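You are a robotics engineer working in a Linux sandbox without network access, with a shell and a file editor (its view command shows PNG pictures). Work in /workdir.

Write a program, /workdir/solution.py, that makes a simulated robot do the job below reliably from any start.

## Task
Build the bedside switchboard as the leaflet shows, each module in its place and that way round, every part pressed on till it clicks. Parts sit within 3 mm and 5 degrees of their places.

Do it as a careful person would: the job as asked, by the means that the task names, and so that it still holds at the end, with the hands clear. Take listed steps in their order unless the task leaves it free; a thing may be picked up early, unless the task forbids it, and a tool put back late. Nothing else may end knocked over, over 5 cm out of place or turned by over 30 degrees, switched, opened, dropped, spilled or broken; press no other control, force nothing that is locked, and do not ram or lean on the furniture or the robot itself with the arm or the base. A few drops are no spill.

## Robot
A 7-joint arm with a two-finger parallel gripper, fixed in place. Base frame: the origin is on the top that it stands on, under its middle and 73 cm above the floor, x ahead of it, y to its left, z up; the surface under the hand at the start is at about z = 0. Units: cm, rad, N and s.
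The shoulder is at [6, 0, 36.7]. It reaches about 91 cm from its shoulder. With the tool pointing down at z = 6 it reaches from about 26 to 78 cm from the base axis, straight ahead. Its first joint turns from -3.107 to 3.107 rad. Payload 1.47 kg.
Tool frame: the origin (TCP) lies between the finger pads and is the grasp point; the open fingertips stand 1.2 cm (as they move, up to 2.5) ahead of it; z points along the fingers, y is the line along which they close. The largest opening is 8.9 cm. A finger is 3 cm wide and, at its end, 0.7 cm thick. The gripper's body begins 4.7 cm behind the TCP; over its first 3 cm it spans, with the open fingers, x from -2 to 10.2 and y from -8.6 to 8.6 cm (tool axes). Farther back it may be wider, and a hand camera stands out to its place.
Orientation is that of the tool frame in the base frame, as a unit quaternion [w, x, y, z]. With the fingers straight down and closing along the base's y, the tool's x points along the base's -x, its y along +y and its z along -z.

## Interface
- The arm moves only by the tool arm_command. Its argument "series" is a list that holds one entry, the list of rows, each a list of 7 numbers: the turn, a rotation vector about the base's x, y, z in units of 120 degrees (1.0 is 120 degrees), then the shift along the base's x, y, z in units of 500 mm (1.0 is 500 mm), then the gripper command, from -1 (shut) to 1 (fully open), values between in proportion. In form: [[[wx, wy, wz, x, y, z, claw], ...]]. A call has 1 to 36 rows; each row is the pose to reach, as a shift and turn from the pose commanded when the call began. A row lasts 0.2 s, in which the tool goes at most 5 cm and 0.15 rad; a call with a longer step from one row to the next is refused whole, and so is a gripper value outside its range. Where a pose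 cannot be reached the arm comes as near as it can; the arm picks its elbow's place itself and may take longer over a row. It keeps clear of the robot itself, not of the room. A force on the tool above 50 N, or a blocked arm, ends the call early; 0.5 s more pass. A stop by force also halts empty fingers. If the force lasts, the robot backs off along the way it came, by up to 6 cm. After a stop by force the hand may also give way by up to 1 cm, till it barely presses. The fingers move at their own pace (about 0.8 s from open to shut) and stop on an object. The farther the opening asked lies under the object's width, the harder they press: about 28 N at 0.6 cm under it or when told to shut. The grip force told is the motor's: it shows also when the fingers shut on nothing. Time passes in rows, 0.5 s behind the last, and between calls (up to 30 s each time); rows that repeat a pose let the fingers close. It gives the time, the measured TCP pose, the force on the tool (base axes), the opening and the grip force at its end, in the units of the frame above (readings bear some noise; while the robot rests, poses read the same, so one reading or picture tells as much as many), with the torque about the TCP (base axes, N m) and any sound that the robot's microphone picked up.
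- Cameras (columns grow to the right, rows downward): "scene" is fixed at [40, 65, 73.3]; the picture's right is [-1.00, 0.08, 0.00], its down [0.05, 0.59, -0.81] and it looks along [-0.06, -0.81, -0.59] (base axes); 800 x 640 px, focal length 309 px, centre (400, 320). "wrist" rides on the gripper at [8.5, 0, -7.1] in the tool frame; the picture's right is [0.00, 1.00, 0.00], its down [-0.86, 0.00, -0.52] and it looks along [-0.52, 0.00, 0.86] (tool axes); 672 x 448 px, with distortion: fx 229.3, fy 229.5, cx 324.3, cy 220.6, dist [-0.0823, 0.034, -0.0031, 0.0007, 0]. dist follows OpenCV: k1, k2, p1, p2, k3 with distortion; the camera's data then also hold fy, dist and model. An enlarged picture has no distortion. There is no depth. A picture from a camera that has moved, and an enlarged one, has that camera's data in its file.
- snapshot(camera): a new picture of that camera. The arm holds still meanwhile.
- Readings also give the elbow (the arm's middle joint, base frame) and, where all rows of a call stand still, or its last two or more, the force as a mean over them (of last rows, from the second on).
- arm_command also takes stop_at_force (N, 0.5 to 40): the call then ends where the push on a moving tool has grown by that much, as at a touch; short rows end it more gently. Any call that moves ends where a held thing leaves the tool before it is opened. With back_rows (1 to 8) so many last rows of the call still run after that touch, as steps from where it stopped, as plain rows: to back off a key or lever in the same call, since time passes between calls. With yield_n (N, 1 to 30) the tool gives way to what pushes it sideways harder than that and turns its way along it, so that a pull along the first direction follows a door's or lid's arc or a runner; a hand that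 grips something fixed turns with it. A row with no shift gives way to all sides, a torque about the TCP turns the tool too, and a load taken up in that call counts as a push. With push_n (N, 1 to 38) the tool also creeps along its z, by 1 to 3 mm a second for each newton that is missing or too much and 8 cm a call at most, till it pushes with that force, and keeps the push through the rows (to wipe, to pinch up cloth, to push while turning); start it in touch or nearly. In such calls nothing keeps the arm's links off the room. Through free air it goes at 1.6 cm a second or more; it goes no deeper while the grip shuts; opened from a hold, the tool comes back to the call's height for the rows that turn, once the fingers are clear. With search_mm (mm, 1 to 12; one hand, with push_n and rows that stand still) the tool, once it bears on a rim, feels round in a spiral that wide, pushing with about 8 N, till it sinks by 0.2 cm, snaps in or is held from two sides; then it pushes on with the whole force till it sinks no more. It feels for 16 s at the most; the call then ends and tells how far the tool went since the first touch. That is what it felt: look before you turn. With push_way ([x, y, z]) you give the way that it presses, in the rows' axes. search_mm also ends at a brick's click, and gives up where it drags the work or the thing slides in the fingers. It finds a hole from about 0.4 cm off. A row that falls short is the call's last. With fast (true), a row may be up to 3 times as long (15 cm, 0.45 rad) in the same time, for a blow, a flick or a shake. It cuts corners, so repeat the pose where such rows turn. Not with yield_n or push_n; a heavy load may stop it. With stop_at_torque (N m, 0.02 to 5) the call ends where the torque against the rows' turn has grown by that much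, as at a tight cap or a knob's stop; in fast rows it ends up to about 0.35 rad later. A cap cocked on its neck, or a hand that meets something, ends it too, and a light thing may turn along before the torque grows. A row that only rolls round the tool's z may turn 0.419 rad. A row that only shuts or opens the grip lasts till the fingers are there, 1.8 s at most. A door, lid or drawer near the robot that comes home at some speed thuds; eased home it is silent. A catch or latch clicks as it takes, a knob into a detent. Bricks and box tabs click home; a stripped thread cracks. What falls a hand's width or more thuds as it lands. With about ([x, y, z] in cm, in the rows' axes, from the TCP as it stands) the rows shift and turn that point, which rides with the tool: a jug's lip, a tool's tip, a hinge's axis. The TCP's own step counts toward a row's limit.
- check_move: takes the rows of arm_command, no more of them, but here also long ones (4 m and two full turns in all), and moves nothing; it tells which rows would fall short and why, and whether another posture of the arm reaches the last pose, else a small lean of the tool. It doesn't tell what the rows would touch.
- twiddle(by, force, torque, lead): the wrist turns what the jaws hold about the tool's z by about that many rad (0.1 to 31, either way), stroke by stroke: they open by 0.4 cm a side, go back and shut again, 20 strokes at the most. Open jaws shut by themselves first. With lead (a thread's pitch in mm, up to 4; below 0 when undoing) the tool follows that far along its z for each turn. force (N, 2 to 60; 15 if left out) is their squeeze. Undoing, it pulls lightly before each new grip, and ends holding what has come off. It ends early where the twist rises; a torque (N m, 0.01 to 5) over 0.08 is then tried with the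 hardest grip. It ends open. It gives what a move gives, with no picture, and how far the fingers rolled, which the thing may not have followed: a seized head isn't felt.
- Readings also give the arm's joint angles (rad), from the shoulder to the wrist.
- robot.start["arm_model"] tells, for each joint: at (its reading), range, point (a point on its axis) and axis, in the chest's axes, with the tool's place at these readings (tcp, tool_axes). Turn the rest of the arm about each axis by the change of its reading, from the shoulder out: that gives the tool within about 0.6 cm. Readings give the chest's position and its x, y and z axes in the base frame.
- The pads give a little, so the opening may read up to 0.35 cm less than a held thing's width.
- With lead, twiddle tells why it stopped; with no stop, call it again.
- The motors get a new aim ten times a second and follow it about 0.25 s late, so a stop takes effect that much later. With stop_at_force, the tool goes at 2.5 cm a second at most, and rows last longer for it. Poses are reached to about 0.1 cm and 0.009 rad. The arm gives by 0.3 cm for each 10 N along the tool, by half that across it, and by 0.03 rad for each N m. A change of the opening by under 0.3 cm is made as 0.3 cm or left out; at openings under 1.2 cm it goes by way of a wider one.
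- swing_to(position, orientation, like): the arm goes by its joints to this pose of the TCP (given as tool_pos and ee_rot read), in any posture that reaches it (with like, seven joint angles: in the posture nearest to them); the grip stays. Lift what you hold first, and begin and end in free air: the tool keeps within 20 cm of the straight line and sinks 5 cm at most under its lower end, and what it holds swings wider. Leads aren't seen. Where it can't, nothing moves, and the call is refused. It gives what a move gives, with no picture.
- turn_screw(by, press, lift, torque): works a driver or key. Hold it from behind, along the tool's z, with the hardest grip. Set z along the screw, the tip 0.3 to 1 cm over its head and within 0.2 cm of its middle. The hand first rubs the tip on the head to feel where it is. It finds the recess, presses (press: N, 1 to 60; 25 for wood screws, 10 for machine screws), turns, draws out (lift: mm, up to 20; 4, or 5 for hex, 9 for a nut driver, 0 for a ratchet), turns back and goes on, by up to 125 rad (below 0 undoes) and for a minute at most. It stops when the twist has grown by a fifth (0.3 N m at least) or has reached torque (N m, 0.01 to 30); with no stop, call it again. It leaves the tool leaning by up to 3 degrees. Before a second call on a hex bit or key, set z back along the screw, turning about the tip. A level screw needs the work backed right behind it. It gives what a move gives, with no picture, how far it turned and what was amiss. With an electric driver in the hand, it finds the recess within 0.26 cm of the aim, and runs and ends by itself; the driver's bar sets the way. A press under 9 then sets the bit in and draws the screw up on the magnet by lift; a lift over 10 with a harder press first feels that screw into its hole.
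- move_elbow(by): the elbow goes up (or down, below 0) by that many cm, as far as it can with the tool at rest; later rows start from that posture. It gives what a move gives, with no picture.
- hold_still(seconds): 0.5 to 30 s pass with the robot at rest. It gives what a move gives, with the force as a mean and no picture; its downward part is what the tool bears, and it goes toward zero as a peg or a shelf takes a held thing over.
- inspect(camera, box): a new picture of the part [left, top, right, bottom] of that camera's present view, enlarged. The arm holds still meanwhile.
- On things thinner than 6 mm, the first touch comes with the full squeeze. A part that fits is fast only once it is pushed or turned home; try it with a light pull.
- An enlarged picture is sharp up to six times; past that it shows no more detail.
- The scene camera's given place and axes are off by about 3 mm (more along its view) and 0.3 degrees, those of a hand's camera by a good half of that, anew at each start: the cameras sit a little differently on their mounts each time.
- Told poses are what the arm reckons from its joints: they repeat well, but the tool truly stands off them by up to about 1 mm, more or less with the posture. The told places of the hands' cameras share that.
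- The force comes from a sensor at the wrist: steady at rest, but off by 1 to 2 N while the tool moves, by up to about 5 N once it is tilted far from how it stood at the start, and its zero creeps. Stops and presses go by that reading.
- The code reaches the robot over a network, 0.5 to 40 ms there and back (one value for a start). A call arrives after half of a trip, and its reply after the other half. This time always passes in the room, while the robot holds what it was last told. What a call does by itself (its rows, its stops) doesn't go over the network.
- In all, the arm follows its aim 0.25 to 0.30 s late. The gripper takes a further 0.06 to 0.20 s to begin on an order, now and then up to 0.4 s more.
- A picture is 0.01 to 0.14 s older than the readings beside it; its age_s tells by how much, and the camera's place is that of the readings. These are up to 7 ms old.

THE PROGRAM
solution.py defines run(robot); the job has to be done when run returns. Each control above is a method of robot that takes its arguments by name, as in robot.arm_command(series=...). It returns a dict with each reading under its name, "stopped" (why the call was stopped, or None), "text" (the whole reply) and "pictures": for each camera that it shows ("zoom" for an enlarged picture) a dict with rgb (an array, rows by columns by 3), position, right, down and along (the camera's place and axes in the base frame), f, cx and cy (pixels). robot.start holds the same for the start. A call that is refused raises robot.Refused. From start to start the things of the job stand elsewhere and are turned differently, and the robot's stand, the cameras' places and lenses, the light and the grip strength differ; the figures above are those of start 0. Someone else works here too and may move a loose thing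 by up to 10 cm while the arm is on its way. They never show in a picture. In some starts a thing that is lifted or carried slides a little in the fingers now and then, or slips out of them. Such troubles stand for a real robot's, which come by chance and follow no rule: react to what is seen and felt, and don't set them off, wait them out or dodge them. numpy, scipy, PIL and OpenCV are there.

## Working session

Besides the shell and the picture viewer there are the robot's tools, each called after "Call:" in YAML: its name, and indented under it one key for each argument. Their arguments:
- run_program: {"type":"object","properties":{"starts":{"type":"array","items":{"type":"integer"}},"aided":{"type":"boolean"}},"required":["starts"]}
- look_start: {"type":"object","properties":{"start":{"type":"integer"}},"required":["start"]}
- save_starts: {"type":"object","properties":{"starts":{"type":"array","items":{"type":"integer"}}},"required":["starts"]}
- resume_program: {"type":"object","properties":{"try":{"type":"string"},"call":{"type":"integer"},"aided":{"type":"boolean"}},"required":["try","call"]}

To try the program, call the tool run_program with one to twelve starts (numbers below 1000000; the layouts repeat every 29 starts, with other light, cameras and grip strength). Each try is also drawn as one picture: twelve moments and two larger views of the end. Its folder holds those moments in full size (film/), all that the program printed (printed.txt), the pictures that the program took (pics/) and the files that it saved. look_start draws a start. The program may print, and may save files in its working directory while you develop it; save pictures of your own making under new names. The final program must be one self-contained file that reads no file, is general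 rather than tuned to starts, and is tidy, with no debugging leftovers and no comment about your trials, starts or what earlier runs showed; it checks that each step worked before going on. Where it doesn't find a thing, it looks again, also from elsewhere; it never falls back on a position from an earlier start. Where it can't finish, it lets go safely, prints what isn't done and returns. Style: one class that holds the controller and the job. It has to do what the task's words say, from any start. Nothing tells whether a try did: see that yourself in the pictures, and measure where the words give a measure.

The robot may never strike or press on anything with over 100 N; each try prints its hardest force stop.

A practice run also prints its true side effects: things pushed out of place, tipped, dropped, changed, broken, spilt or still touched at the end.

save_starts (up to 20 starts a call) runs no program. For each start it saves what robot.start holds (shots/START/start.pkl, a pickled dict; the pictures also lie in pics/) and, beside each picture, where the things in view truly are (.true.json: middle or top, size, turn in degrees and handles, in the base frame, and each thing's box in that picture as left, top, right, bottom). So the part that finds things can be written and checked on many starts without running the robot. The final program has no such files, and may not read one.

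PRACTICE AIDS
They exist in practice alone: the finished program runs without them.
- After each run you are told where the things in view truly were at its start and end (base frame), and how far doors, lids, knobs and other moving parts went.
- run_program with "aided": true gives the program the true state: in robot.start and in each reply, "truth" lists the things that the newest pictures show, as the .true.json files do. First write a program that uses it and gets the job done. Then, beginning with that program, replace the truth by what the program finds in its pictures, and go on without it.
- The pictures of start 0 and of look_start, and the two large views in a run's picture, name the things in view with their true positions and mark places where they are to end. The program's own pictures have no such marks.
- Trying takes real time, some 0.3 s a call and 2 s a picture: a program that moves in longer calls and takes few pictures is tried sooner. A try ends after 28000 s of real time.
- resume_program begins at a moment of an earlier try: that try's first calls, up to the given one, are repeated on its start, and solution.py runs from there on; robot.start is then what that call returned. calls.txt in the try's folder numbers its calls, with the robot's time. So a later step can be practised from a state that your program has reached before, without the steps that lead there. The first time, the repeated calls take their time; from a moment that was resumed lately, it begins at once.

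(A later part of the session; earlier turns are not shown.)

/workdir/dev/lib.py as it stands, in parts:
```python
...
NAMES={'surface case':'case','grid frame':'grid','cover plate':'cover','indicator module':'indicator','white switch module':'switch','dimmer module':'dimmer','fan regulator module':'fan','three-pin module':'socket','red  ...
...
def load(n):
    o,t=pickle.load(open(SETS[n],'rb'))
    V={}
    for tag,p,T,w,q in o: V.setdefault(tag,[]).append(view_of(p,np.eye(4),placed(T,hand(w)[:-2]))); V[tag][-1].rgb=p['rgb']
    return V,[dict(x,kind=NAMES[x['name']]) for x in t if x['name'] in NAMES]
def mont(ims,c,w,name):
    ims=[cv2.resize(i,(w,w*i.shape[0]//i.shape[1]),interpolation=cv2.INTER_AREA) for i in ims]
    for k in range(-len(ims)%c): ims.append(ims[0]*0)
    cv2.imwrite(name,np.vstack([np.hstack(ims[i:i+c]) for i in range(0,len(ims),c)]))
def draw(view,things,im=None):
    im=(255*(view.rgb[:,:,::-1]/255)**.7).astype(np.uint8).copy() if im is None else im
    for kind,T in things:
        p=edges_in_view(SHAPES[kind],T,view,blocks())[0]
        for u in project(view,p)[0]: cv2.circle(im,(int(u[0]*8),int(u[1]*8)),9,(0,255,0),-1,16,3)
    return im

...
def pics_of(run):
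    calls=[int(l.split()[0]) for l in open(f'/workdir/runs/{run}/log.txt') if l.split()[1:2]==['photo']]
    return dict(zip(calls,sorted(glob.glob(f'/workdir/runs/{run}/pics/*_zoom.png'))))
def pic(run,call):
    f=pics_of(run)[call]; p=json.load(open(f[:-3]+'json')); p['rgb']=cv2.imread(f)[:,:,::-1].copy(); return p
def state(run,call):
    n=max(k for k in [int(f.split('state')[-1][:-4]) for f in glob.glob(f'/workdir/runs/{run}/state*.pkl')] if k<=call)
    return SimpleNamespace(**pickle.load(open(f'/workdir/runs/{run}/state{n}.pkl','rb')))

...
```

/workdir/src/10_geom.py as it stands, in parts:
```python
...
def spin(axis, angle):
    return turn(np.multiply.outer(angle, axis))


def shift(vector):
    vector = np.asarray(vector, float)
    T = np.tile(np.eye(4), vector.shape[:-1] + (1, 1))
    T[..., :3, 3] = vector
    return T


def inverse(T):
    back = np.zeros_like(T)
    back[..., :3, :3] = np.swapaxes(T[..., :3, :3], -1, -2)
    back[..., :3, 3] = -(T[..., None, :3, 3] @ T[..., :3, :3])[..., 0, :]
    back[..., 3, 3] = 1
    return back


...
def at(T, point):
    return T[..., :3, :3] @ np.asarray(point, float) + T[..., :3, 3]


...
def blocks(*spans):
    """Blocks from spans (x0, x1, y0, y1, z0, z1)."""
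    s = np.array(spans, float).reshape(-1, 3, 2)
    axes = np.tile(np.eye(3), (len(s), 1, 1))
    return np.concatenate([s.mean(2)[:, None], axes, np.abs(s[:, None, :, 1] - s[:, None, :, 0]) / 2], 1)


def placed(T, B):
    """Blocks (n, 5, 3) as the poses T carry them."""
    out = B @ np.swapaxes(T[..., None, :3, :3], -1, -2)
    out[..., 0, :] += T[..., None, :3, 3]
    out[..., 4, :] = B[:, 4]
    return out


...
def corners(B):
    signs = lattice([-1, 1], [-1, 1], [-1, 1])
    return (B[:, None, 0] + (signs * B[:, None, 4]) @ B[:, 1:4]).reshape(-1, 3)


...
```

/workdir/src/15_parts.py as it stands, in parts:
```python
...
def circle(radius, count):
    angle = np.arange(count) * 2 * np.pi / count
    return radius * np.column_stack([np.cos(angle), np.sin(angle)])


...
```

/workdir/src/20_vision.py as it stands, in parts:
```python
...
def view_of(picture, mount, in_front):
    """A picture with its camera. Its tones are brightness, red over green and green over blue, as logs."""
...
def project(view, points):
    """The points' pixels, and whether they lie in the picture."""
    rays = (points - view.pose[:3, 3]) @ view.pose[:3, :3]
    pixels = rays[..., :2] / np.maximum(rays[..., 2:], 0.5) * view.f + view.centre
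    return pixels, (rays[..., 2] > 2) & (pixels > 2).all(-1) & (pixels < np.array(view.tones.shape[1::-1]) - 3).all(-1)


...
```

View /tmp/a.jpg

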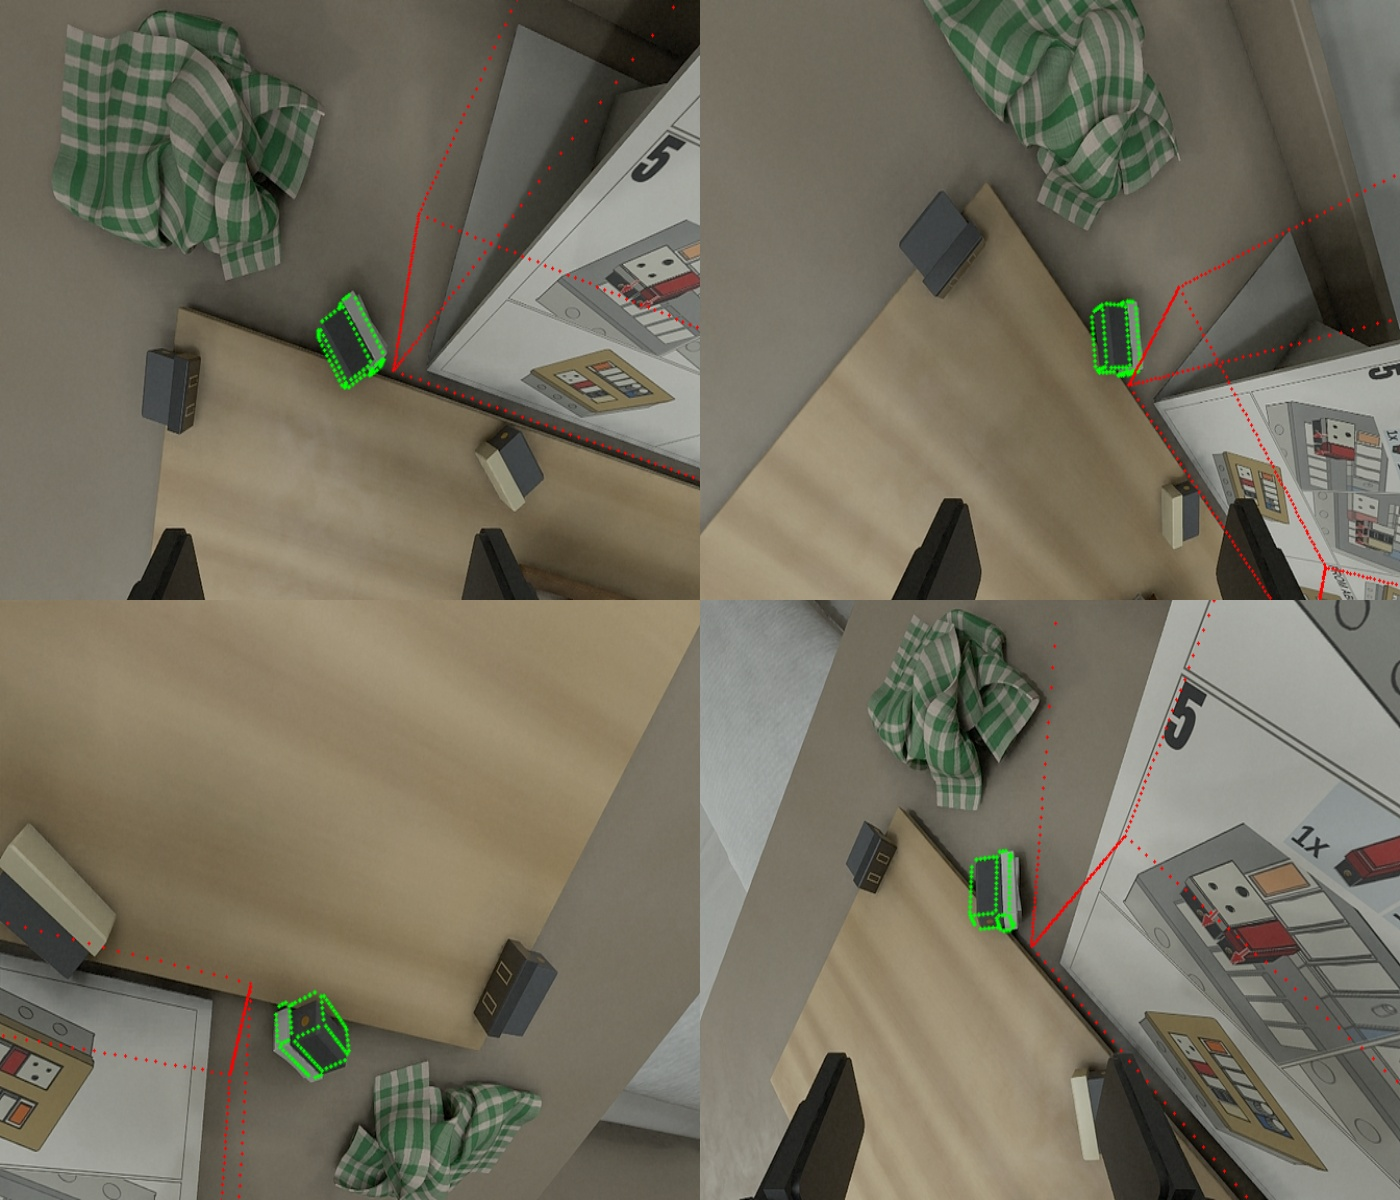

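```bash
cd /workdir/dev; python3 - <<'EOF'
from lib import *
import collections
for d in sorted(glob.glob('/workdir/shots/*'),key=lambda s:int(s.split('/')[-1])):
    T={}
    for f in glob.glob(d+'/pics/*.true.json')+glob.glob(d+'/*.true.json'):
        j=json.load(open(f)); j=j if isinstance(j,list) else j.get('things',j.get('truth'))
        for t in j: T[t['name']]=t
    c=T.get('surface case')
    if not c: print(d,list(T)); continue
    site=shift([*c['centre'][:2],0])@spin(Z,np.radians(c['yaw']))
    out=[]
    for k in T:
        if k not in NAMES and 'centre' in T[k]: out.append((k[:14],at(inverse(site),T[k]['centre']).round(1).tolist(),T[k].get('size'),round(T[k].get('yaw',0)-c['yaw'])))
    print(d.split('/')[-1],[o for o in out if 'leaf' in o[0] or 'cloth' in o[0]])
print(out)
EOF
```

```text
0 []
1 []
2 []
/workdir/shots/3 ['grid frame', 'indicator module', 'white switch module', 'dimmer module', 'fan regulator module', 'three-pin module', 'red switch module', 'charger module', 'blank module', 'cover plate', 'small knob', 'green cloth']
/workdir/shots/4 ['grid frame', 'indicator module', 'white switch module', 'dimmer module', 'fan regulator module', 'three-pin module', 'red switch module', 'charger module', 'blank module', 'cover plate', 'small knob', 'switchboard leaflet']
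5 []
6 []
7 []
8 []
9 []
10 []
/workdir/shots/11 ['grid frame', 'indicator module', 'white switch module', 'dimmer module', 'fan regulator module', 'three-pin module', 'red switch module', 'charger module', 'blank module', 'cover plate', 'small knob', 'switchboard leaflet']
12 []
13 []
/workdir/shots/14 ['grid frame', 'indicator module', 'white switch module', 'dimmer module', 'fan regulator module', 'three-pin module', 'red switch module', 'charger module', 'blank module', 'cover plate', 'small knob', 'switchboard leaflet']
15 []
16 []
/workdir/shots/17 ['grid frame', 'indicator module', 'white switch module', 'dimmer module', 'fan regulator module', 'three-pin module', 'red switch module', 'charger module', 'blank module', 'cover plate', 'small knob', 'switchboard leaflet']
18 []
/workdir/shots/19 ['grid frame', 'indicator module', 'white switch module', 'dimmer module', 'fan regulator module', 'three-pin module', 'red switch module', 'charger module', 'blank module', 'cover plate', 'small knob', 'switchboard leaflet']
[]
```

```bash
cd /workdir/dev; python3 - <<'EOF'
from lib import *
for n in (4,11,14,17,19):
    for f in glob.glob(f'/workdir/shots/{n}/pics/*.true.json'):
        j=json.load(open(f)); j=j if isinstance(j,list) else j.get('things',j.get('truth'))
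        for t in j:
            if 'leaf' in t['name']: print(n,{k:v for k,v in t.items() if k not in('name','box')})
EOF
rm -f /tmp/*.jpg; python3 - <<'EOF'
from lib import *
ims=[]
B=placed(shift([0, 18.6, 0]) @ spin(X, -0.47), blocks((-21.5, 21.5, 0, 0.3, 0, 29)))
for run in ('022_start0','022_start1','022_start2','022_start5','022_start6','022_start10','022_start12','022_start38','021_start3','021_start11','017_start7','017_start8'):
    S=state(run,200); P=pics_of(run); c=sorted(P)[0]
    q=pic(run,c); v=view_of(q,S.mount,blocks()); v.rgb=q['rgb']; im=draw(v,[])
    cs=corners(placed(S.site,B))
    for i in range(8):
        for j in range(i):
            if bin(i^j).count('1')==1:
                for x in project(v,np.linspace(cs[i],cs[j],40))[0]:
                    if np.abs(x).max()<3000: cv2.circle(im,(int(x[0]),int(x[1])),2,(0,0,255),-1)
    ims.append(cv2.resize(im,(500,440),interpolation=cv2.INTER_AREA))
mont(ims,4,500,'/tmp/a.jpg')
EOF
```

```text
4 {'centre': [59.8, -22.7, 13.3], 'size': [42.0, 19.3, 26.5], 'yaw': -134.0, 'tilt': 0, 'foot_top_z': [0.0, 26.5]}
4 {'centre': [59.8, -22.7, 13.3], 'size': [42.0, 19.3, 26.5], 'yaw': -134.0, 'tilt': 0, 'foot_top_z': [0.0, 26.5]}
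11 {'centre': [62.9, 13.5, 13.3], 'size': [42.0, 19.3, 26.5], 'yaw': -90.0, 'tilt': 0, 'foot_top_z': [0.0, 26.5]}
11 {'centre': [62.9, 13.5, 13.3], 'size': [42.0, 19.3, 26.5], 'yaw': -90.0, 'tilt': 0, 'foot_top_z': [0.0, 26.5]}
14 {'centre': [65.4, -16.2, 13.3], 'size': [42.0, 19.3, 26.5], 'yaw': -136.0, 'tilt': 0, 'foot_top_z': [0.0, 26.5]}
14 {'centre': [65.4, -16.2, 13.3], 'size': [42.0, 19.3, 26.5], 'yaw': -136.0, 'tilt': 0, 'foot_top_z': [0.0, 26.5]}
17 {'centre': [63.1, -15.4, 13.3], 'size': [42.0, 19.3, 26.5], 'yaw': -90.0, 'tilt': 0, 'foot_top_z': [0.0, 26.5]}
17 {'centre': [63.1, -15.4, 13.3], 'size': [42.0, 19.3, 26.5], 'yaw': -90.0, 'tilt': 0, 'foot_top_z': [0.0, 26.5]}
19 {'centre': [62.0, 15.5, 13.3], 'size': [42.0, 19.3, 26.5], 'yaw': -90.0, 'tilt': 0, 'foot_top_z': [0.0, 26.5]}
19 {'centre': [62.0, 15.5, 13.3], 'size': [42.0, 19.3, 26.5], 'yaw': -90.0, 'tilt': 0, 'foot_top_z': [0.0, 26.5]}
```

View /tmp/a.jpg

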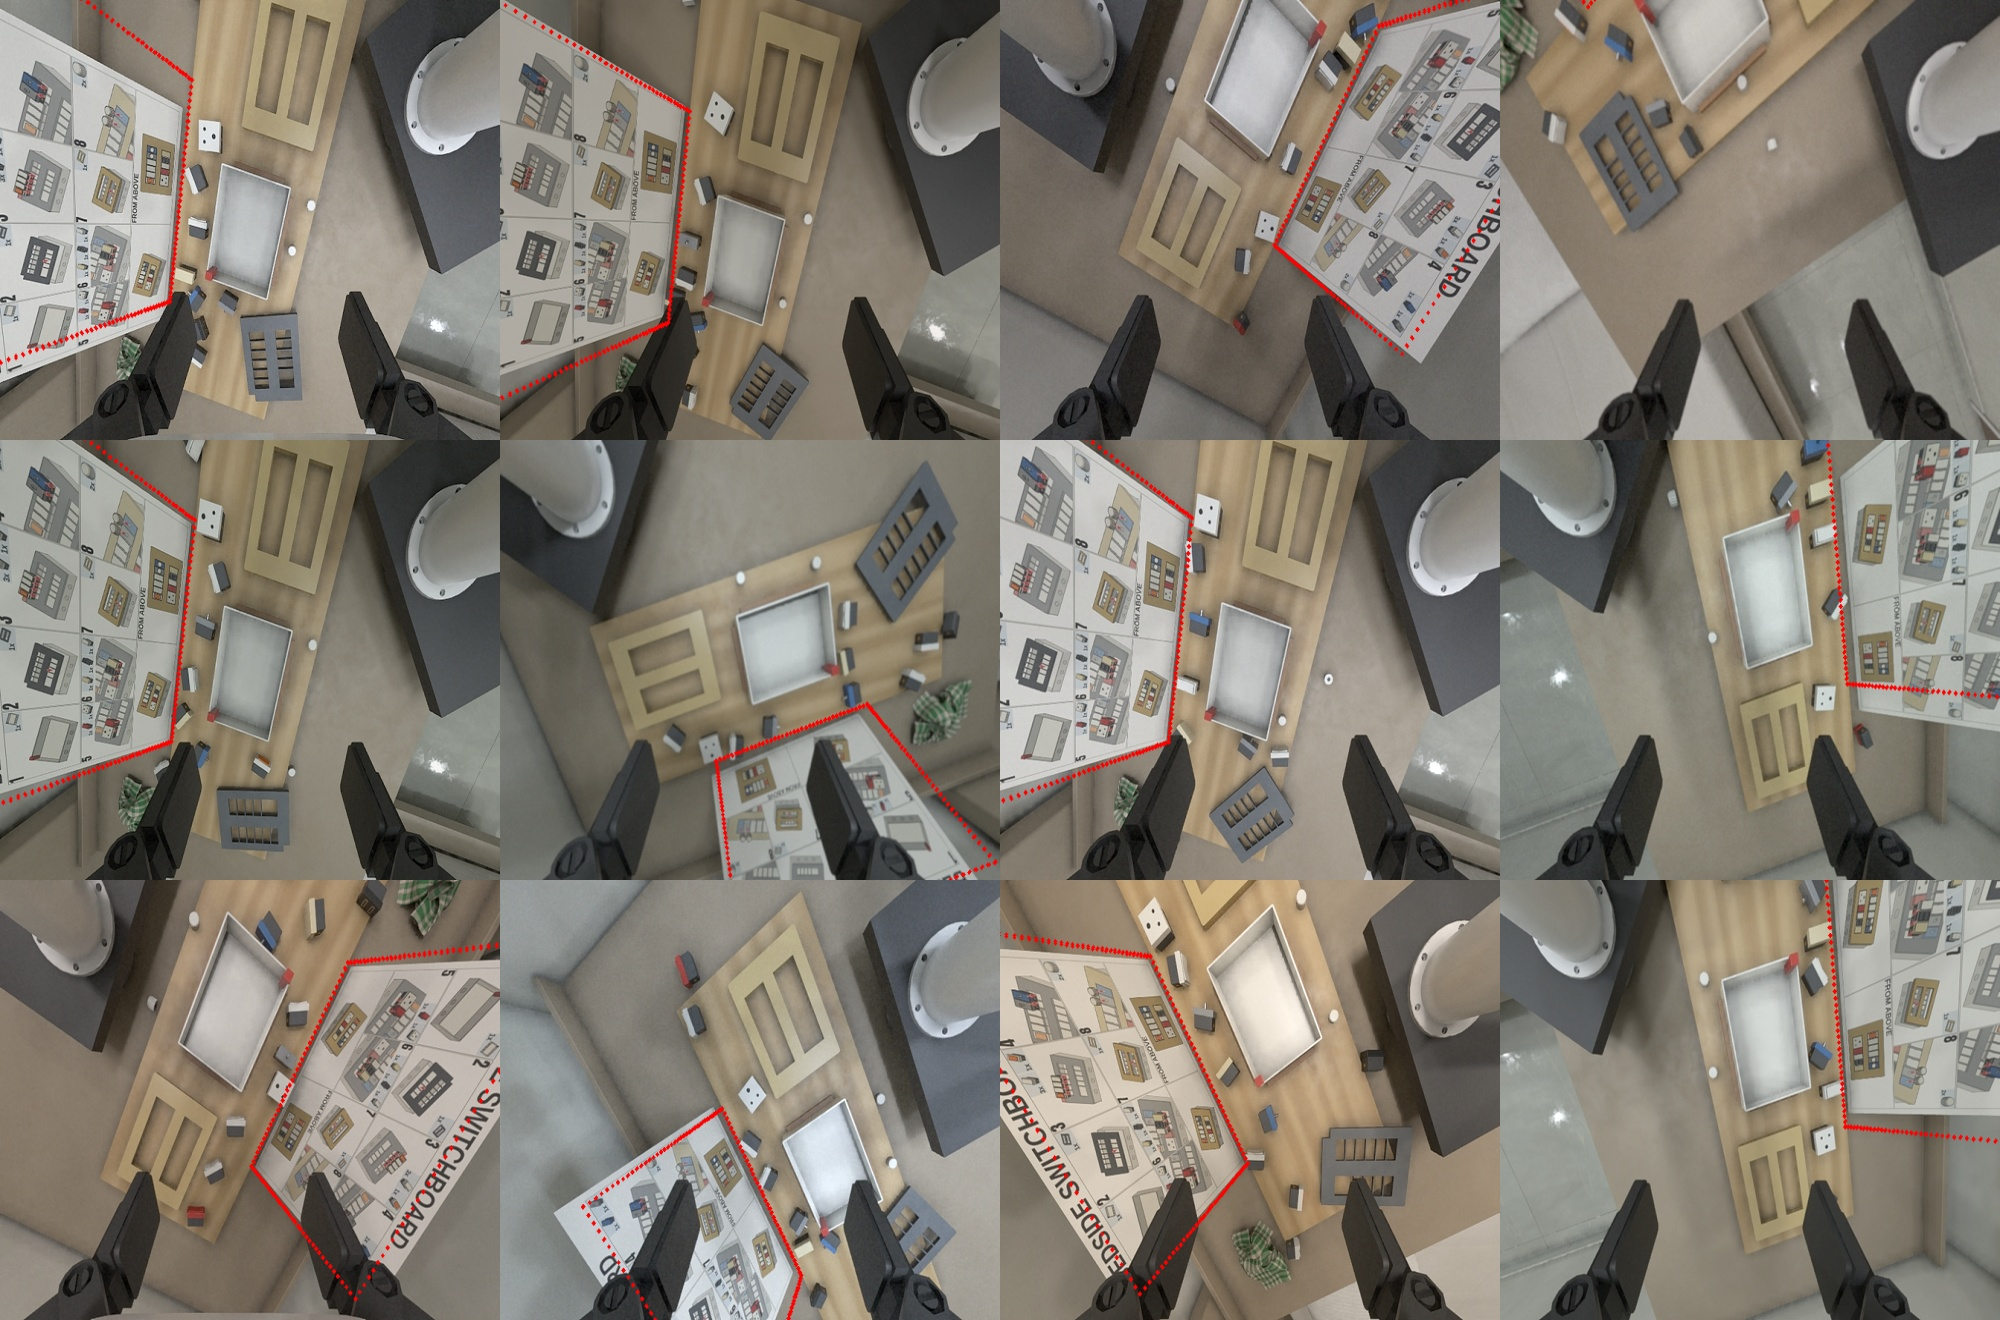

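```bash
cd /workdir; sed -n 1,250p src/20_vision.py
```

```text
# ---------------------------------------------------------------------------------- seeing

TONES = np.array([[1 / 3, 1, 0], [1 / 3, -1, 1], [1 / 3, 0, -1]], np.float32)
CONTRAST = np.array([1, 2, 2], np.float32)
LEVEL = (1, 1, 0.001, 0.0003, 0.0003, 0.3)
SURE = 0.64


def view_of(picture, mount, in_front):
    """A picture with its camera. Its tones are brightness, red over green and green over blue, as logs."""
    told = np.eye(4)
    told[:3] = np.column_stack([picture[key] for key in ("right", "down", "along", "position")])
    tones = np.log(cv2.GaussianBlur(picture["rgb"].astype(np.float32), (0, 0), 0.8) + 8) @ TONES
    return SimpleNamespace(told=told, pose=told @ mount, f=picture["f"], tones=tones, in_front=in_front,
                           centre=np.array([picture["cx"], picture["cy"]]) - 0.5)


def project(view, points):
    """The points' pixels, and whether they lie in the picture."""
    rays = (points - view.pose[:3, 3]) @ view.pose[:3, :3]
    pixels = rays[..., :2] / np.maximum(rays[..., 2:], 0.5) * view.f + view.centre
    return pixels, (rays[..., 2] > 2) & (pixels > 2).all(-1) & (pixels < np.array(view.tones.shape[1::-1]) - 3).all(-1)


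def sample(image, pixels):
    flat = pixels.reshape(-1, 2).astype(np.float32)
    padded = np.concatenate([flat, np.zeros((512 - len(flat) % 512, 2), np.float32)]).reshape(-1, 512, 2)
    values = cv2.remap(image, padded, None, cv2.INTER_LINEAR, borderMode=cv2.BORDER_REPLICATE)
    return values.reshape((-1,) + image.shape[2:])[:len(flat)].reshape(pixels.shape[:-1] + image.shape[2:])


def in_sight(view, points, others):
    """The points' pixels, and whether neither the hand nor other blocks hide them."""
    pixels, seen = project(view, points)
    if seen.any():
        eye, middle = view.pose[:3, 3], points[seen].mean(0)
        spread = np.linalg.norm(points[seen] - middle, axis=1).max()
        screens = np.concatenate([view.in_front, others])
        share = np.linspace(0, 1, 25)[:, None]
        near = distance(middle + share * (eye - middle), screens) < (1 - share) * spread + np.linalg.norm(eye - middle) / 48
        seen[seen] = ~hidden(points[seen], eye, screens[near.any(0)])
    return pixels, seen


def edges_in_view(form, T, view, others):
    """The places and directions of the shape's edge marks that the camera sees, and which have a bright side."""
    place, first, second, extra = form.marks.transpose(1, 0, 2)
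    eye = at(inverse(T), view.pose[:3, 3])
    a, b = ((eye - place) * first).sum(1), ((eye - place) * second).sum(1)
    both = (a > 0) & (b > 0)
    shown = ((a > 0) != (b > 0)) | (both & (extra[:, 1] > 0))
    if len(form.blocks) > 1:
        shown[shown] = ~hidden((place + 0.02 * (first + second))[shown], eye, form.blocks)
    share = np.where(both, 0.5, (a > 0) != (a + b > 0))[:, None]
    points = carry(T, (place - extra[:, :1] * (share * second + (1 - share) * first))[shown])
    seen = in_sight(view, points, others)[1]
    return points[seen], unit(np.cross(first, second))[shown][seen] @ T[:3, :3].T, extra[shown][seen, 2:] > 0


def edge_equations(form, T, views, others, reach):
    """Normal equations that draw the shape (first six) and the camera's mount (last six) onto the pictures' edges.

    Also gives the share of the marks that lie on an edge already.
    """
    H, g, hits, count = np.zeros((12, 12)), np.zeros(12), 0, 1e-9
    for view in views:
        points, ways, bright = edges_in_view(form, T, view, others)
        if len(points) < 8:
            continue
        R = view.pose[:3, :3]
        rays, pixels = (points - view.pose[:3, 3]) @ R, project(view, points)[0]
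        along = unit(project(view, points + 0.01 * ways)[0] - pixels)
        across = along[:, ::-1] * [1, -1]
        grain = np.median(rays[:, 2]) / view.f
        pace = max(1.0, reach / grain / 14)
        last = int(max(reach / grain / pace, 2)) + 2
        offsets = np.arange(-last, last + 1) * pace
        strip = pixels[:, None, None] + across[:, None, None] * offsets[:, None, None] \
            + along[:, None, None] * (np.linspace(-0.12, 0.12, 5)[:, None] / grain)
        profile = sample(view.tones, strip).mean(2) * CONTRAST
        slope = np.linalg.norm(profile[:, 2:] - profile[:, :-2], axis=2)
        inner = slope[:, 1:-1]
        peak = (inner >= slope[:, :-2]) & (inner >= slope[:, 2:]) & ~(bright & (profile[:, 3:-1, 0] > profile[:, 1:-3, 0]))
        best = (peak * inner / (inner + 0.3) * np.exp(-(offsets[2:-2] / offsets[-2]) ** 2)).argmax(1)
        rows = np.arange(len(best))
        left, top, right = slope[rows, best], slope[rows, best + 1], slope[rows, best + 2]
        error = (offsets[best + 2] + 0.5 * pace * (left - right) / np.minimum(left - 2 * top + right, -1e-6)) * grain
        clear = np.clip((top - 0.03) / 0.07, 0, 1) * peak[rows, best]
        noise = np.hypot(0.7 * grain, 0.025)
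        weight = clear / (1 + (error / max(noise, reach / 2.5)) ** 2) ** 2 / noise ** 2 / 4
        normal = np.column_stack([across, -(across * rays[:, :2]).sum(1) / rays[:, 2]])
        J = np.hstack([normal @ R.T, np.cross(points - T[:3, 3], normal @ R.T), -normal, -np.cross(rays, normal)])
        H += J.T @ (J * weight[:, None])
        g += J.T @ (weight * error)
        hits += (clear * np.exp(-0.5 * (error / (1.5 * noise)) ** 2)).sum()
        count += len(points)
    return H, g, hits / max(count, 25)


def nudged(T, change):
    """The pose shifted, and turned about its own origin."""
    out = turn(change[3:]) @ T
    out[:3, 3] = T[:3, 3] + change[:3]
    return out


def fit(form, T, views, others, reaches=(0.5, 0.35, 0.25, 0.15, 0.1), slack=(1, 1, 1, 0.3, 0.3, 0.3), axes=np.eye(3)):
    """The pose near T at which the shape's edges lie on the pictures', and how well they do.

    The slack tells how far off T may be, in shift along and turn about the axes.
    """
    both = np.kron(np.eye(2), axes)
    prior, start, match = both @ np.diag(1 / np.square(slack)) @ both.T, T, 0
    for reach in reaches:
        H, g, match = edge_equations(form, T, views, others, reach)
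        gone = np.concatenate([(T - start)[:3, 3], rotation_vector(T @ inverse(start))])
        T = nudged(T, np.linalg.solve(H[:6, :6] + prior, g[:6] - prior @ gone))
    return T, match


def calibrate(parts, views):
    """How the camera truly sits on its mount, from large parts seen in several views. Corrects views and parts."""
    mount, nothing = np.eye(4), blocks()
    prior = np.diag(1 / np.square([0.15, 0.15, 0.2, 0.004, 0.004, 0.004])) * 10
    for reach in (0.4, 0.3, 0.2, 0.15, 0.12, 0.1):
        A, b = prior.copy(), -prior @ np.concatenate([mount[:3, 3], rotation_vector(mount)])
        systems = [edge_equations(SHAPES[part.kind], part.pose, views, nothing, reach)[:2] for part in parts]
        for H, g in systems:
            link = np.linalg.solve(H[:6, :6] + np.eye(6), H[:6, 6:]).T
            A += H[6:, 6:] - link @ H[:6, 6:]
            b += g[6:] - link @ g[:6]
        change = np.linalg.solve(A, b)
        mount = mount @ shift(change[:3]) @ turn(change[3:])
        for part, (H, g) in zip(parts, systems):
            part.pose = nudged(part.pose, np.linalg.solve(H[:6, :6] + np.eye(6), g[:6] - H[:6, 6:] @ change))
        for view in views:
            view.pose = view.told @ mount
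    return mount


def tones_at(points, views, others):
    """The tones that each view shows at the points; not a number where it doesn't see them."""
    tones = np.full((len(views),) + points.shape, np.nan)
    for row, view in zip(tones, views):
        pixels, seen = in_sight(view, points, others)
        row[seen] = sample(view.tones, pixels[seen])
    return tones


def usual(tones):
    """The median of the tones that were seen, or None."""
    tones = tones.reshape(-1, 3)
    tones = tones[np.isfinite(tones[:, 0])]
    return np.median(tones, 0) if len(tones) else None


def flat_guesses(form, floor, views, frame, span, count=4):
    """Scores and poses, up to half a turn, at which a shape that is level in a frame matches the pictures best."""
    cell, size = 0.35, 38
    xs, ys = np.arange(span[0], span[1], cell), np.arange(span[2], span[3], cell)
    marks = form.marks[form.marks[:, 2, 2] > 0.5]
    marks = marks[marks[:, 0, 2] == marks[0, 0, 2]]
    points = carry(frame, lattice(xs, ys, [floor + marks[0, 0, 2]])).reshape(len(xs), len(ys), 3)
    field, seen = np.zeros((len(xs), len(ys), 2), np.float32), np.full((len(xs), len(ys), 1), 0.5, np.float32)
    for view in views:
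        pixels, inside = project(view, points)
        dx, dy = np.gradient(sample(cv2.blur(view.tones, (3, 3)), pixels) * CONTRAST, axis=(0, 1))
        lines = np.stack([(dx * dx - dy * dy).sum(2), (2 * dx * dy).sum(2)], 2)
        field += inside[..., None] * lines / ((dx * dx + dy * dy).sum(2, keepdims=True) + 0.006)
        seen += inside[..., None]
    field = cv2.copyMakeBorder(cv2.GaussianBlur(field / seen, (0, 0), 0.6), *[size] * 4, cv2.BORDER_CONSTANT)
    yaws, scores = np.arange(0, np.pi, np.pi / 72), []
    for yaw in yaws:
        i, j = np.rint(carry(spin(Z, yaw), marks[:, 0])[:, :2] / cell + size).astype(int).T
        angle = 2 * (np.arctan2(marks[:, 1, 1], marks[:, 1, 0]) + yaw)
        template = np.zeros((2 * size + 1, 2 * size + 1, 2), np.float32)
        template[i, j] = np.column_stack([np.cos(angle), np.sin(angle)])
        scores.append(cv2.matchTemplate(field, template, cv2.TM_CCORR))
    score, yaw, guesses = np.max(scores, 0), yaws[np.argmax(scores, 0)], []
    for _ in range(count):
        i, j = np.unravel_index(score.argmax(), score.shape)
        guesses.append((score[i, j], frame @ shift([xs[i], ys[j], floor]) @ spin(Z, yaw[i, j])))
        score[max(i - 3, 0):i + 4, max(j - 3, 0):j + 4] = -np.inf
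    return guesses


def find_case(views, span, count):
    """The case's pose, or None: a rim with a bright floor inside, darker all round, and a red post in a corner."""
    form, nothing, best = SHAPES["case"], blocks(), (0.3, None)
    for _, guess in flat_guesses(form, BOARD_TOP, views, np.eye(4), span, count):
        for T in (guess, guess @ spin(Z, np.pi)):
            T, match = fit(form, T, views, nothing, (0.8, 0.5, 0.4, 0.3), (1, 1, 0.02, 0.002, 0.002, 0.1))
            spots = lattice([-6, 0, 6], [-4, 0, 4], [4.8]), lattice([-13, 13], [-6, 0, 6], [0]), np.array([[-9.2, 6.7, 5.6]])
            inside, outside, post = [usual(tones_at(carry(T, points), views, nothing)) for points in spots]
            if all(tone is not None for tone in (inside, outside, post)) and match > best[0] and post[1] - inside[1] > 0.4 \
                    and inside[0] - inside[2] > outside[0] - outside[2] + 0.3:
                best = match, T
    return best[1]


def leaning_frames(site, work):
    """Frames whose floors touch the work from above and at a slant from all sides."""
    points = carry(inverse(site), corners(work))
    about, slant = np.vstack([[0, 0], lattice(np.arange(16) * np.pi / 8, np.arange(1, 8) * 0.11)]).T
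    turns = spin(Z, about) @ spin(Y, slant) @ spin(Z, -about)
    heights = turns[:, :3, 2] @ points.T
    touching = heights > heights.max(1, keepdims=True) - 0.1
    return site @ shift(touching @ points / touching.sum(1, keepdims=True)) @ turns


def find_plate(kind, views, site, span, work):
    """The grid or the cover as a part, or None. It may lie on the ground, on the work or against it."""
    form, best = SHAPES[kind], new_part(kind, None, 0.45)
    near_work = span[0] < 15 and span[1] > -15
    on_ground = [(floor, site, span) for floor in (0.3, 3.2)]
    on_work = [(floor, site, (-9, 9, -9, 9)) for floor in (6, 7, 8)] \
        + [(-0.4, frame, (-13, 13, -13, 13)) for frame in leaning_frames(site, work)]
    for planes in ([(BOARD_TOP, site, span)], on_ground, on_work if near_work else []):
        guesses = [guess for floor, frame, area in planes for guess in flat_guesses(form, floor, views, frame, area, 3)]
        for _, guess in sorted(guesses, key=lambda found: -found[0])[:6]:
            for T in (guess, guess @ spin(Z, np.pi))[:2 if kind == "grid" else 1]:
                T, match = fit(form, T, views, blocks(), (0.8, 0.6, 0.4, 0.3, 0.2, 0.15))
                best = new_part(kind, T, match) if match > best.match else best
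        if best.match > 0.62:
            break
    return None if best.pose is None else best


def ramp(values, low, high):
    return np.clip((values - low) / (high - low), 0, 1)


def standing_out(view, white, known):
    """For each pixel: how unlike the brown board and table it is, how dark, and whether it misses the known blocks."""
    light, red, yellow = np.moveaxis(view.tones - white.astype(np.float32), 2, 0)
    brown = light[::4, ::4][(red + yellow)[::4, ::4] > 0.18]
    light = light - (np.percentile(brown, 60) if brown.size else -0.7)
    unlike = np.maximum.reduce([ramp(red + yellow, 0.18, 0.11), ramp(yellow - 1.6 * red, 0.04, 0.075), ramp(red, 0.35, 0.45)])
    height, width = light.shape
    pixels = lattice(np.arange(3, height, 7), np.arange(3, width, 7))[:, ::-1]
    ends = carry(view.pose, 150 * np.column_stack([(pixels - view.centre) / view.f, np.ones(len(pixels))]))
    free = ~hidden(ends, view.pose[:3, 3], np.concatenate([known, view.in_front])).reshape(len(range(3, height, 7)), -1)
    free = cv2.resize(free.astype(np.float32), (width, height)) > 0.9
    return np.dstack([unlike, ramp(light, -0.25, -0.6) * ramp(red, 0.4, 0.3), free]).astype(np.float32)


CELL, KERNEL, STRAY = 0.4, 8, 3
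```

```bash
cd /workdir; sed -n 250,507p src/20_vision.py; grep -n "ROOM\|NOT_PARTS" src/*.py
```

```text
def carve(views, white, site, span, known):
    """Cells of the span: their places, how surely something fills them, and how dark that is."""
    axes = [np.arange(low, high, CELL) for low, high in np.reshape(span, (3, 2))]
    cells = lattice(*axes)
    above = (cells[:, 2] > ground(cells)) & (cells[:, 2] < 6.5)
    points = carry(site, cells[above]).astype(np.float32)
    least, sums, count = np.ones(len(points)), np.zeros((len(points), 2)), np.zeros(len(points))
    for view in views:
        pixels, inside = project(view, points)
        values = sample(standing_out(view, white, known), pixels[inside])
        inside[inside] = telling = values[:, 2] > 0.5
        least[inside] = np.minimum(least[inside], values[telling, 0])
        sums[inside] += values[telling, :2]
        count[inside] += 1
    mean = sums / np.maximum(count, 1)[:, None]
    filled = (0.55 * least + 0.45 * mean[:, 0]) * np.minimum(count / 2, 1)
    carved, size = np.zeros((2, len(cells)), np.float32), [len(axis) for axis in axes]
    carved[:, above] = filled, filled * mean[:, 1]
    return cells.reshape(size + [3]), carved.reshape([2] + size)


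@cache
def templates(kind):
    """A small part's turns about its middle, for each the weights of the cells round it, and how unlikely it is."""
    if kind == "knob":
        angles = np.concatenate([[[0, 0, 0]], lattice(np.arange(8) * np.pi / 8, [0], [np.pi / 2])])
    else:
        angles = np.concatenate([lattice(np.arange(12) * np.pi / 12, [0, -0.3, 0.3, -0.65, 0.65], np.arange(16) * np.pi / 8),
                                 lattice(np.arange(24) * np.pi / 12, [np.pi / 2], [0])])
    turns = spin(Z, angles[:, 0]) @ spin(X, angles[:, 1]) @ spin(Y, angles[:, 2]) @ shift(-middle_of(kind))
    cells, solid = lattice(*[np.arange(-KERNEL, KERNEL + 1) * CELL] * 3), SHAPES[kind].blocks[:2]
    weights = np.zeros((len(turns), 2, len(cells)), np.float32)
    for weight, T in zip(weights, turns):
        depth = distance(carry(inverse(T), cells), solid)
        inside = ramp(depth, 0.2, -0.2)
        beside = ramp(depth.min(1), 0, 0.4) * ramp(depth.min(1), 1.1, 0.7) * ramp(cells[:, 2], 1.0, 0.0)
        weight[0] = inside.max(1) - 0.8 * beside
        weight[1] = inside @ ([-1] if kind == "knob" else [0.25, -0.4])
        weight /= np.sqrt(inside.max(1).sum())
    leaning = np.abs(np.sin(2 * angles[:, 1:])).sum(1) > 0.1
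    return turns, weights.reshape(len(turns), -1) / np.sqrt(inside.max(1).sum()), leaning


def ground(points):
    """The height of the board or table under points of the site."""
    return BOARD_TOP * (np.abs(points[..., :2] - ROOM[1, 0, :2]) < ROOM[1, 4, :2]).all(-1)


def settled(kind, T, site):
    """The pose in which a part comes to lie flat on the ground from the pose T."""
    if kind == "knob":
        T, ups = T @ spin(Z, np.arctan2(T[2, 1], T[2, 0])), np.array([Z, -Z, X])
    else:
        ups = unit(np.array([Z, -Z, X + 0.045 * Z, 0.045 * Z - X, Y + 0.11 * Z, 0.11 * Z - Y]))
    up, middle = T[:3, :3] @ ups[(ups @ T[2, :3]).argmax()], at(T, middle_of(kind))
    flat = shift(middle) @ turn(unit(np.cross(up, Z)) * np.arccos(min(up[2], 1))) @ shift(-middle) @ T
    points = carry(inverse(site), corners(placed(flat, SHAPES[kind].blocks)))
    return shift((ground(points) - points[:, 2]).max() * Z) @ flat


def rested(kind, T, site):
    """The pose T made to lie flat on the ground, if it nearly does."""
    flat = settled(kind, T, site)
    floor = ground(carry(inverse(site), corners(placed(flat, SHAPES[kind].blocks))))
    leeway = 0.25 if kind == "knob" or floor.min() == floor.max() else 0.08
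    near = np.linalg.norm(at(flat - T, middle_of(kind))) < 0.3 and kind not in PLATES
    turned = flat[:3, 2] @ T[:3, 2] if kind == "knob" else flat[2, :3] @ T[2, :3]
    return flat if near and turned > np.cos(leeway) else T


def small_guesses(kind, cells, patch, count):
    """The poses in the site at which a part rests on the ground and suits the carved patch best, and their scores.

    The cells are the places that its middle may take.
    """
    turns, weights, leaning = templates(kind)
    windows = np.lib.stride_tricks.sliding_window_view(patch, (2,) + (2 * KERNEL + 1,) * 3).reshape(-1, weights.shape[1])
    scores = (weights @ windows.T).reshape(len(turns), -1, cells.shape[2])
    places = cells[:, :, 0].reshape(-1, 3)
    points = carry(turns, corners(SHAPES[kind].blocks))[:, None] + places[:, None]
    floor = ground(points)
    rise = (floor - points[..., 2]).max(2)
    level = np.clip(np.rint(rise / CELL).astype(int), 0, cells.shape[2] - 1)
    scores = np.take_along_axis(scores, level[..., None], 2)[..., 0] - (floor.min(2) == floor.max(2)) * leaning[:, None]
    i, j = np.unravel_index(np.argsort(-scores, None)[:count], scores.shape)
    return shift(places[j] + rise[i, j, None] * Z) @ turns[i], scores[i, j]


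def rough_match(form, poses, views, floor=-1):
    """For many poses at once: how far the shape's edges above a floor run along the pictures' edges, within a few mm."""
    place, first, second, extra = form.marks[::2].astype(np.float32).transpose(1, 0, 2)
    poses = poses.astype(np.float32)
    points, ways = carry(poses, place), unit(np.cross(first, second)) @ poses[:, :3, :3].transpose(0, 2, 1)
    total, count = np.zeros(len(poses)), np.ones(len(poses))
    for view in views:
        pixels, inside = project(view, points)
        if inside.mean() < 0.5:
            continue
        low, high = pixels[inside].min(0).astype(int), pixels[inside].max(0).astype(int) + 3
        tones = view.tones[low[1]:high[1], low[0]:high[0]] * CONTRAST
        dx, dy = (cv2.Sobel(tones, -1, *order, scale=0.25) for order in ((1, 0), (0, 1)))
        lines = np.dstack([(dy * dy - dx * dx).sum(2), -2 * (dx * dy).sum(2)]) / ((dx * dx + dy * dy).sum(2, keepdims=True) + 0.004)
        blur = 0.13 * view.f / np.linalg.norm(view.pose[:3, 3] - poses[0, :3, 3])
        field = sample(cv2.GaussianBlur(lines, (0, 0), blur), pixels - low)
        sight = (inverse(poses) @ view.pose[:, 3])[:, None, :3] - place
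        a, b = (sight * first).sum(2) > 0, (sight * second).sum(2) > 0
        shown = inside & (points[..., 2] > floor) & ((a != b) | (a & b & (extra[:, 1] > 0)))
        u, v = np.moveaxis(unit(project(view, points + 0.1 * ways)[0] - pixels), 2, 0)
        total += (shown * (field[..., 0] * (u * u - v * v) + field[..., 1] * 2 * u * v)).sum(1)
        count += shown.sum(1)
    return total / count


def best_fit(kind, poses, scores, views, others, tries, floor=-1):
    """Fits a part from the most promising of many rough poses on; gives the best pose and its match."""
    form, middles, fits = SHAPES[kind], at(poses, middle_of(kind)), []
    scores = scores + np.concatenate([rough_match(form, some, views, floor) for some in np.array_split(poses, len(poses) // 5000 + 1)])
    for _ in range(tries):
        best = scores.argmax()
        fits.append(fit(form, poses[best], views, others, (0.45, 0.3, 0.25, 0.2, 0.15, 0.1)))
        alike = (poses[:, :3, 2] @ poses[best, :3, 2] > 0.92) & (np.abs(poses[:, :3, 1] @ poses[best, :3, 1]) > 0.92)
        scores[alike & (np.linalg.norm(middles - middles[best], axis=1) < 0.7)] = -np.inf
    return fit(form, max(fits, key=lambda found: found[1])[0], views, others, (0.4, 0.3, 0.2, 0.15, 0.1, 0.1))


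STEPS = {"switch": (1.03, 0.02, 0.03), "indicator": (1.03, 0.02, 0.03), "blank": (0.95, 0.07, 0.19), "dimmer": (0.62, 0, -0.01),
         "fan": (0.38, -0.27, -0.35), "red": (0.17, 1.0, 0.1), "charger": (-0.15, 0.02, 0.03)}


def face_tones(T, points, normal, views, others):
    """For each view that faces them, the mean tones at points of one face of a part; else not a number."""
    points, normal = carry(T, points), T[:3, :3] @ normal
    tones = tones_at(points, views, others).mean(1)
    tones[[unit(view.pose[:3, 3] - points[0]) @ normal < 0.25 for view in views]] = np.nan
    return tones


def study(part, views, others):
    """Notes a part's colours, and turns its pose the right way round where its outline doesn't tell."""
    def face(xs, ys, zs, normal, T=part.pose):
        return face_tones(T, lattice(xs, ys, zs), normal, views, others)

    def sides(x, y, zs):
        return np.array([face([s * x], [-1.4, -0.5, 0.5, 1.4], zs, s * X) for s in (-1, 1)]
                        + [face([-0.62, 0.62], [s * y], zs, s * Y) for s in (-1, 1)])

    if part.kind == "knob":
        ends = [usual(face([0], [0], [z], s * Z) - face([-0.45, 0.45], [-0.45, 0.45], [z], s * Z)) for z, s in ((1.5, 1), (0, -1))]
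        if sum(s * (-end[0] - 0.4) for end, s in zip(ends, (1, -1)) if end is not None) > 0:
            part.pose = part.pose @ shift(1.5 * Z) @ spin(Y, np.pi)
    elif part.kind == "grid":
        turns = part.pose @ spin(Z, np.array([0, np.pi]))
        gaps = [[usual(np.abs(face([x], [y], [1.4], Z, T) - face([0.7 * x], [0], [1.4], Z, T)))
                 for x, y in ((-9.2, 6.7), (-4.6, -2.8), (-4.6, -4.2))] for T in turns]
        if sum(b @ CONTRAST - a @ CONTRAST for a, b in zip(*gaps) if a is not None and b is not None) > 0:
            part.pose = turns[1]
    elif part.kind == "socket":
        turns = part.pose @ spin(Z, np.arange(4) * np.pi / 2)
        holes = [usual(face([0], [1.18], [3.3], Z, T) + 2 * face([-0.95, 0.95], [-0.85], [3.3], Z, T)) for T in turns]
        part.pose = turns[np.argmin([np.inf if tone is None else tone[0] for tone in holes])]
    elif part.kind != "cover":
        step = usual(sides(1.1, 2.25, [2.75]) - sides(1.0, 2.0, [0.6, 1.4]))
        top = usual(face([-0.3, 0.3], [-1.1, 1.1], [3.4], Z))
        if step is not None:
            part.step = step if part.step is None else (part.step + step) / 2
        part.top = part.top if top is None else top


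def identify(parts, kinds, white):
    """Gives each narrow module the one of the kinds that its colours suit best."""
    costs = np.zeros((len(parts), len(kinds)))
    for (i, j), _ in np.ndenumerate(costs):
        part, kind = parts[i], kinds[j]
        if part.step is not None:
            costs[i, j] = np.linalg.norm((part.step - STEPS[kind]) * [1, 2, 2.5])
        if part.top is not None:
            costs[i, j] += 0.5 * (((part.top - white)[1:].min() > 0.33 and kind != "red") != (kind == "indicator"))
    for i, j in zip(*linear_sum_assignment(costs)):
        parts[i].kind = kinds[j]


def find_small(views, white, site, span, known, wanted, least):
    """The modules and knobs in a span of the site that match at least so well. All narrow modules are called blank."""
    margin = (KERNEL + STRAY) * CELL
    span = np.concatenate([np.add(span, [-margin, margin] * 2), [0.6 - KERNEL * CELL, 4.3 + KERNEL * CELL]])
    cells, carved = carve(views, white, site, span, grown(known, 0.2))
    found, reach = [], KERNEL + STRAY
    tried = np.pad(np.zeros(np.subtract(cells.shape[:2], 2 * reach), bool), reach, constant_values=True)
    for _ in range(3 * len(wanted) + 6):
        mass = (carved[0] * (cells[..., 2] < ground(cells) + 2.2)).sum(2) * CELL
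        promise = (ndimage.gaussian_filter(mass, 1.6) - 0.8 * ndimage.gaussian_filter(mass, 6)) * ~tried
        promise += 0.5 * ndimage.gaussian_filter(mass, 3.5) * ~tried
        i, j = np.unravel_index(promise.argmax(), promise.shape)
        sure = [part.kind for part in found if part.match > SURE]
        if promise[i, j] < 0.2 or len(sure) == len(wanted):
            break
        close = slice(i - reach, i + reach + 1), slice(j - reach, j + reach + 1)
        middles = cells[close][KERNEL:-KERNEL, KERNEL:-KERNEL, KERNEL:-KERNEL]
        near = [view for view in views if project(view, at(site, middles.mean((0, 1, 2))))[1]]
        others = np.concatenate([known] + [solid_of(part) for part in found])
        best = new_part(None, None, least)
        for kind, count, tries in (("blank", 900, 3), ("socket", 500, 2), ("knob", 150, 2)):
            if sure.count(kind) < wanted.count(kind):
                guesses, scores = small_guesses(kind, middles, carved[(slice(None), *close)], count)
                if scores[0] > 0.15:
                    T, match = best_fit(kind, site @ guesses, 0.3 * scores, near, grown(others, -0.15), tries)
                    best = new_part(kind, T, match) if match > best.match else best
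        if best.kind:
            found.append(best)
            carved[(slice(None), *close)] *= distance(carry(site, cells[close]), solid_of(best)).min(-1) > 0.7
        tried[i - 3:i + 4, j - 3:j + 4] = True
    found.sort(key=lambda part: -part.match)
    return [part for kind in sorted(set(wanted)) for part in [one for one in found if one.kind == kind][:wanted.count(kind)]]


def newly_there(before, after, site):
    """The middle of what has come to lie on the work between two like pictures of it, or None."""
    xs, ys = np.arange(-10.5, 10.5, 0.1), np.arange(-8, 8, 0.1)
    points = carry(site, lattice(xs, ys, [8])).reshape(len(xs), len(ys), 3)
    change = np.subtract(*[sample(view.tones, project(view, points)[0]) for view in (before, after)])
    change = np.linalg.norm((change - np.median(change, (0, 1))) * CONTRAST, axis=2)
    patches = ndimage.label(ndimage.binary_closing(ndimage.binary_opening(change > 0.22, np.ones((4, 4))), np.ones((7, 7))))[0]
    sizes = np.bincount(patches.ravel(), minlength=2)[1:]
    if sizes.max() < 90:
        return None
    middle = points[patches == sizes.argmax() + 1].mean(0)
    sight = after.pose[:3, 3] - middle
    return middle + sight / sight[2]


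def guesses_on_work(kind, middle, work, holes):
    """Poses in which a small part lies on the work near a place or dips into its holes, and how likely they are.

    All this is in the grid's frame.
    """
    def below(B):
        return (np.abs(in_blocks(level, B)[..., :2]) < B[:, 4, :2]).all(-1)

    level = lattice(*[np.arange(-60, 61) * 0.1] * 2, [0]) + middle
    heights = np.where(below(work) & ~below(holes).any(1, keepdims=True), work[:, 0, 2] + work[:, 4, 2], -3.9).max(1)
    turns, _, leaning = templates(look_of(kind))
    tilt, lean = lattice(np.arange(-8, 9), np.arange(-6, 7)).T * np.pi / 18
    turns = np.concatenate([turns, spin(X, tilt) @ spin(Y, lean) @ shift(-middle_of(kind))])
    leaning = np.concatenate([leaning, np.full(len(tilt), 10)])
    rims = lattice(*[np.linspace(-1, 1, 23)] * 3)
    rims = rims[(np.abs(rims) == 1).sum(1) > 1]
    points = carry(turns, np.concatenate([block[0] + rims * (block[4] - 0.17) for block in SHAPES[kind].blocks]))
    cells, offsets = np.rint(points[..., :2] / 0.1 + 60).astype(int) @ [121, 1], lattice(*[np.arange(-6, 7) * 0.3] * 2, [0])
    rise = np.array([(heights[cells + round(offset @ [1210, 10, 0])] - points[..., 2]).max(1) for offset in offsets])
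    poses, scores = [], []
    for stuck in (0.1, 0.6, 1.1, 1.6):
        dips = rise + stuck + points[..., 2].min(1) < 1.1
        i, j = np.nonzero((dips | ((leaning < 10) & (stuck < 0.5))) & (rise > -1))
        poses.append(shift(offsets[i] + middle * [1, 1, 0] + (rise[i, j, None] + stuck) * Z) @ turns[j])
        scores.append(-0.015 * (offsets[i] ** 2).sum(1) - 0.03 * (leaning[j] > 0) * ~dips[i, j] - 0.02 * stuck)
    return np.concatenate(poses), np.concatenate(scores)
src/15_parts.py:6:ROOM = np.concatenate([
src/15_parts.py:11:NOT_PARTS = np.concatenate([ROOM[-1:], blocks((-10, 10, -7.5, 7.5, 1.7, 6.5), (-53, -33, 21, 36, 0, 3))])
src/15_parts.py:12:UNKNOWN_ROOM = np.concatenate([
src/20_vision.py:297:    return BOARD_TOP * (np.abs(points[..., :2] - ROOM[1, 0, :2]) < ROOM[1, 4, :2]).all(-1)
src/25_plan.py:110:    things = np.concatenate([STAND, fixed[fixed[:, 4, 0] < 40], placed(site, ROOM[2:])])
src/30_robot.py:24:        self.room = UNKNOWN_ROOM
src/30_robot.py:207:        self.room = placed(self.site, ROOM)
src/30_robot.py:230:                self.site, self.room, self.searches = None, UNKNOWN_ROOM, self.searches + 1
src/30_robot.py:320:        known = np.concatenate([STAND, placed(self.site, NOT_PARTS)] + [solid_of(part) for part in self.loose + self.built])
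```

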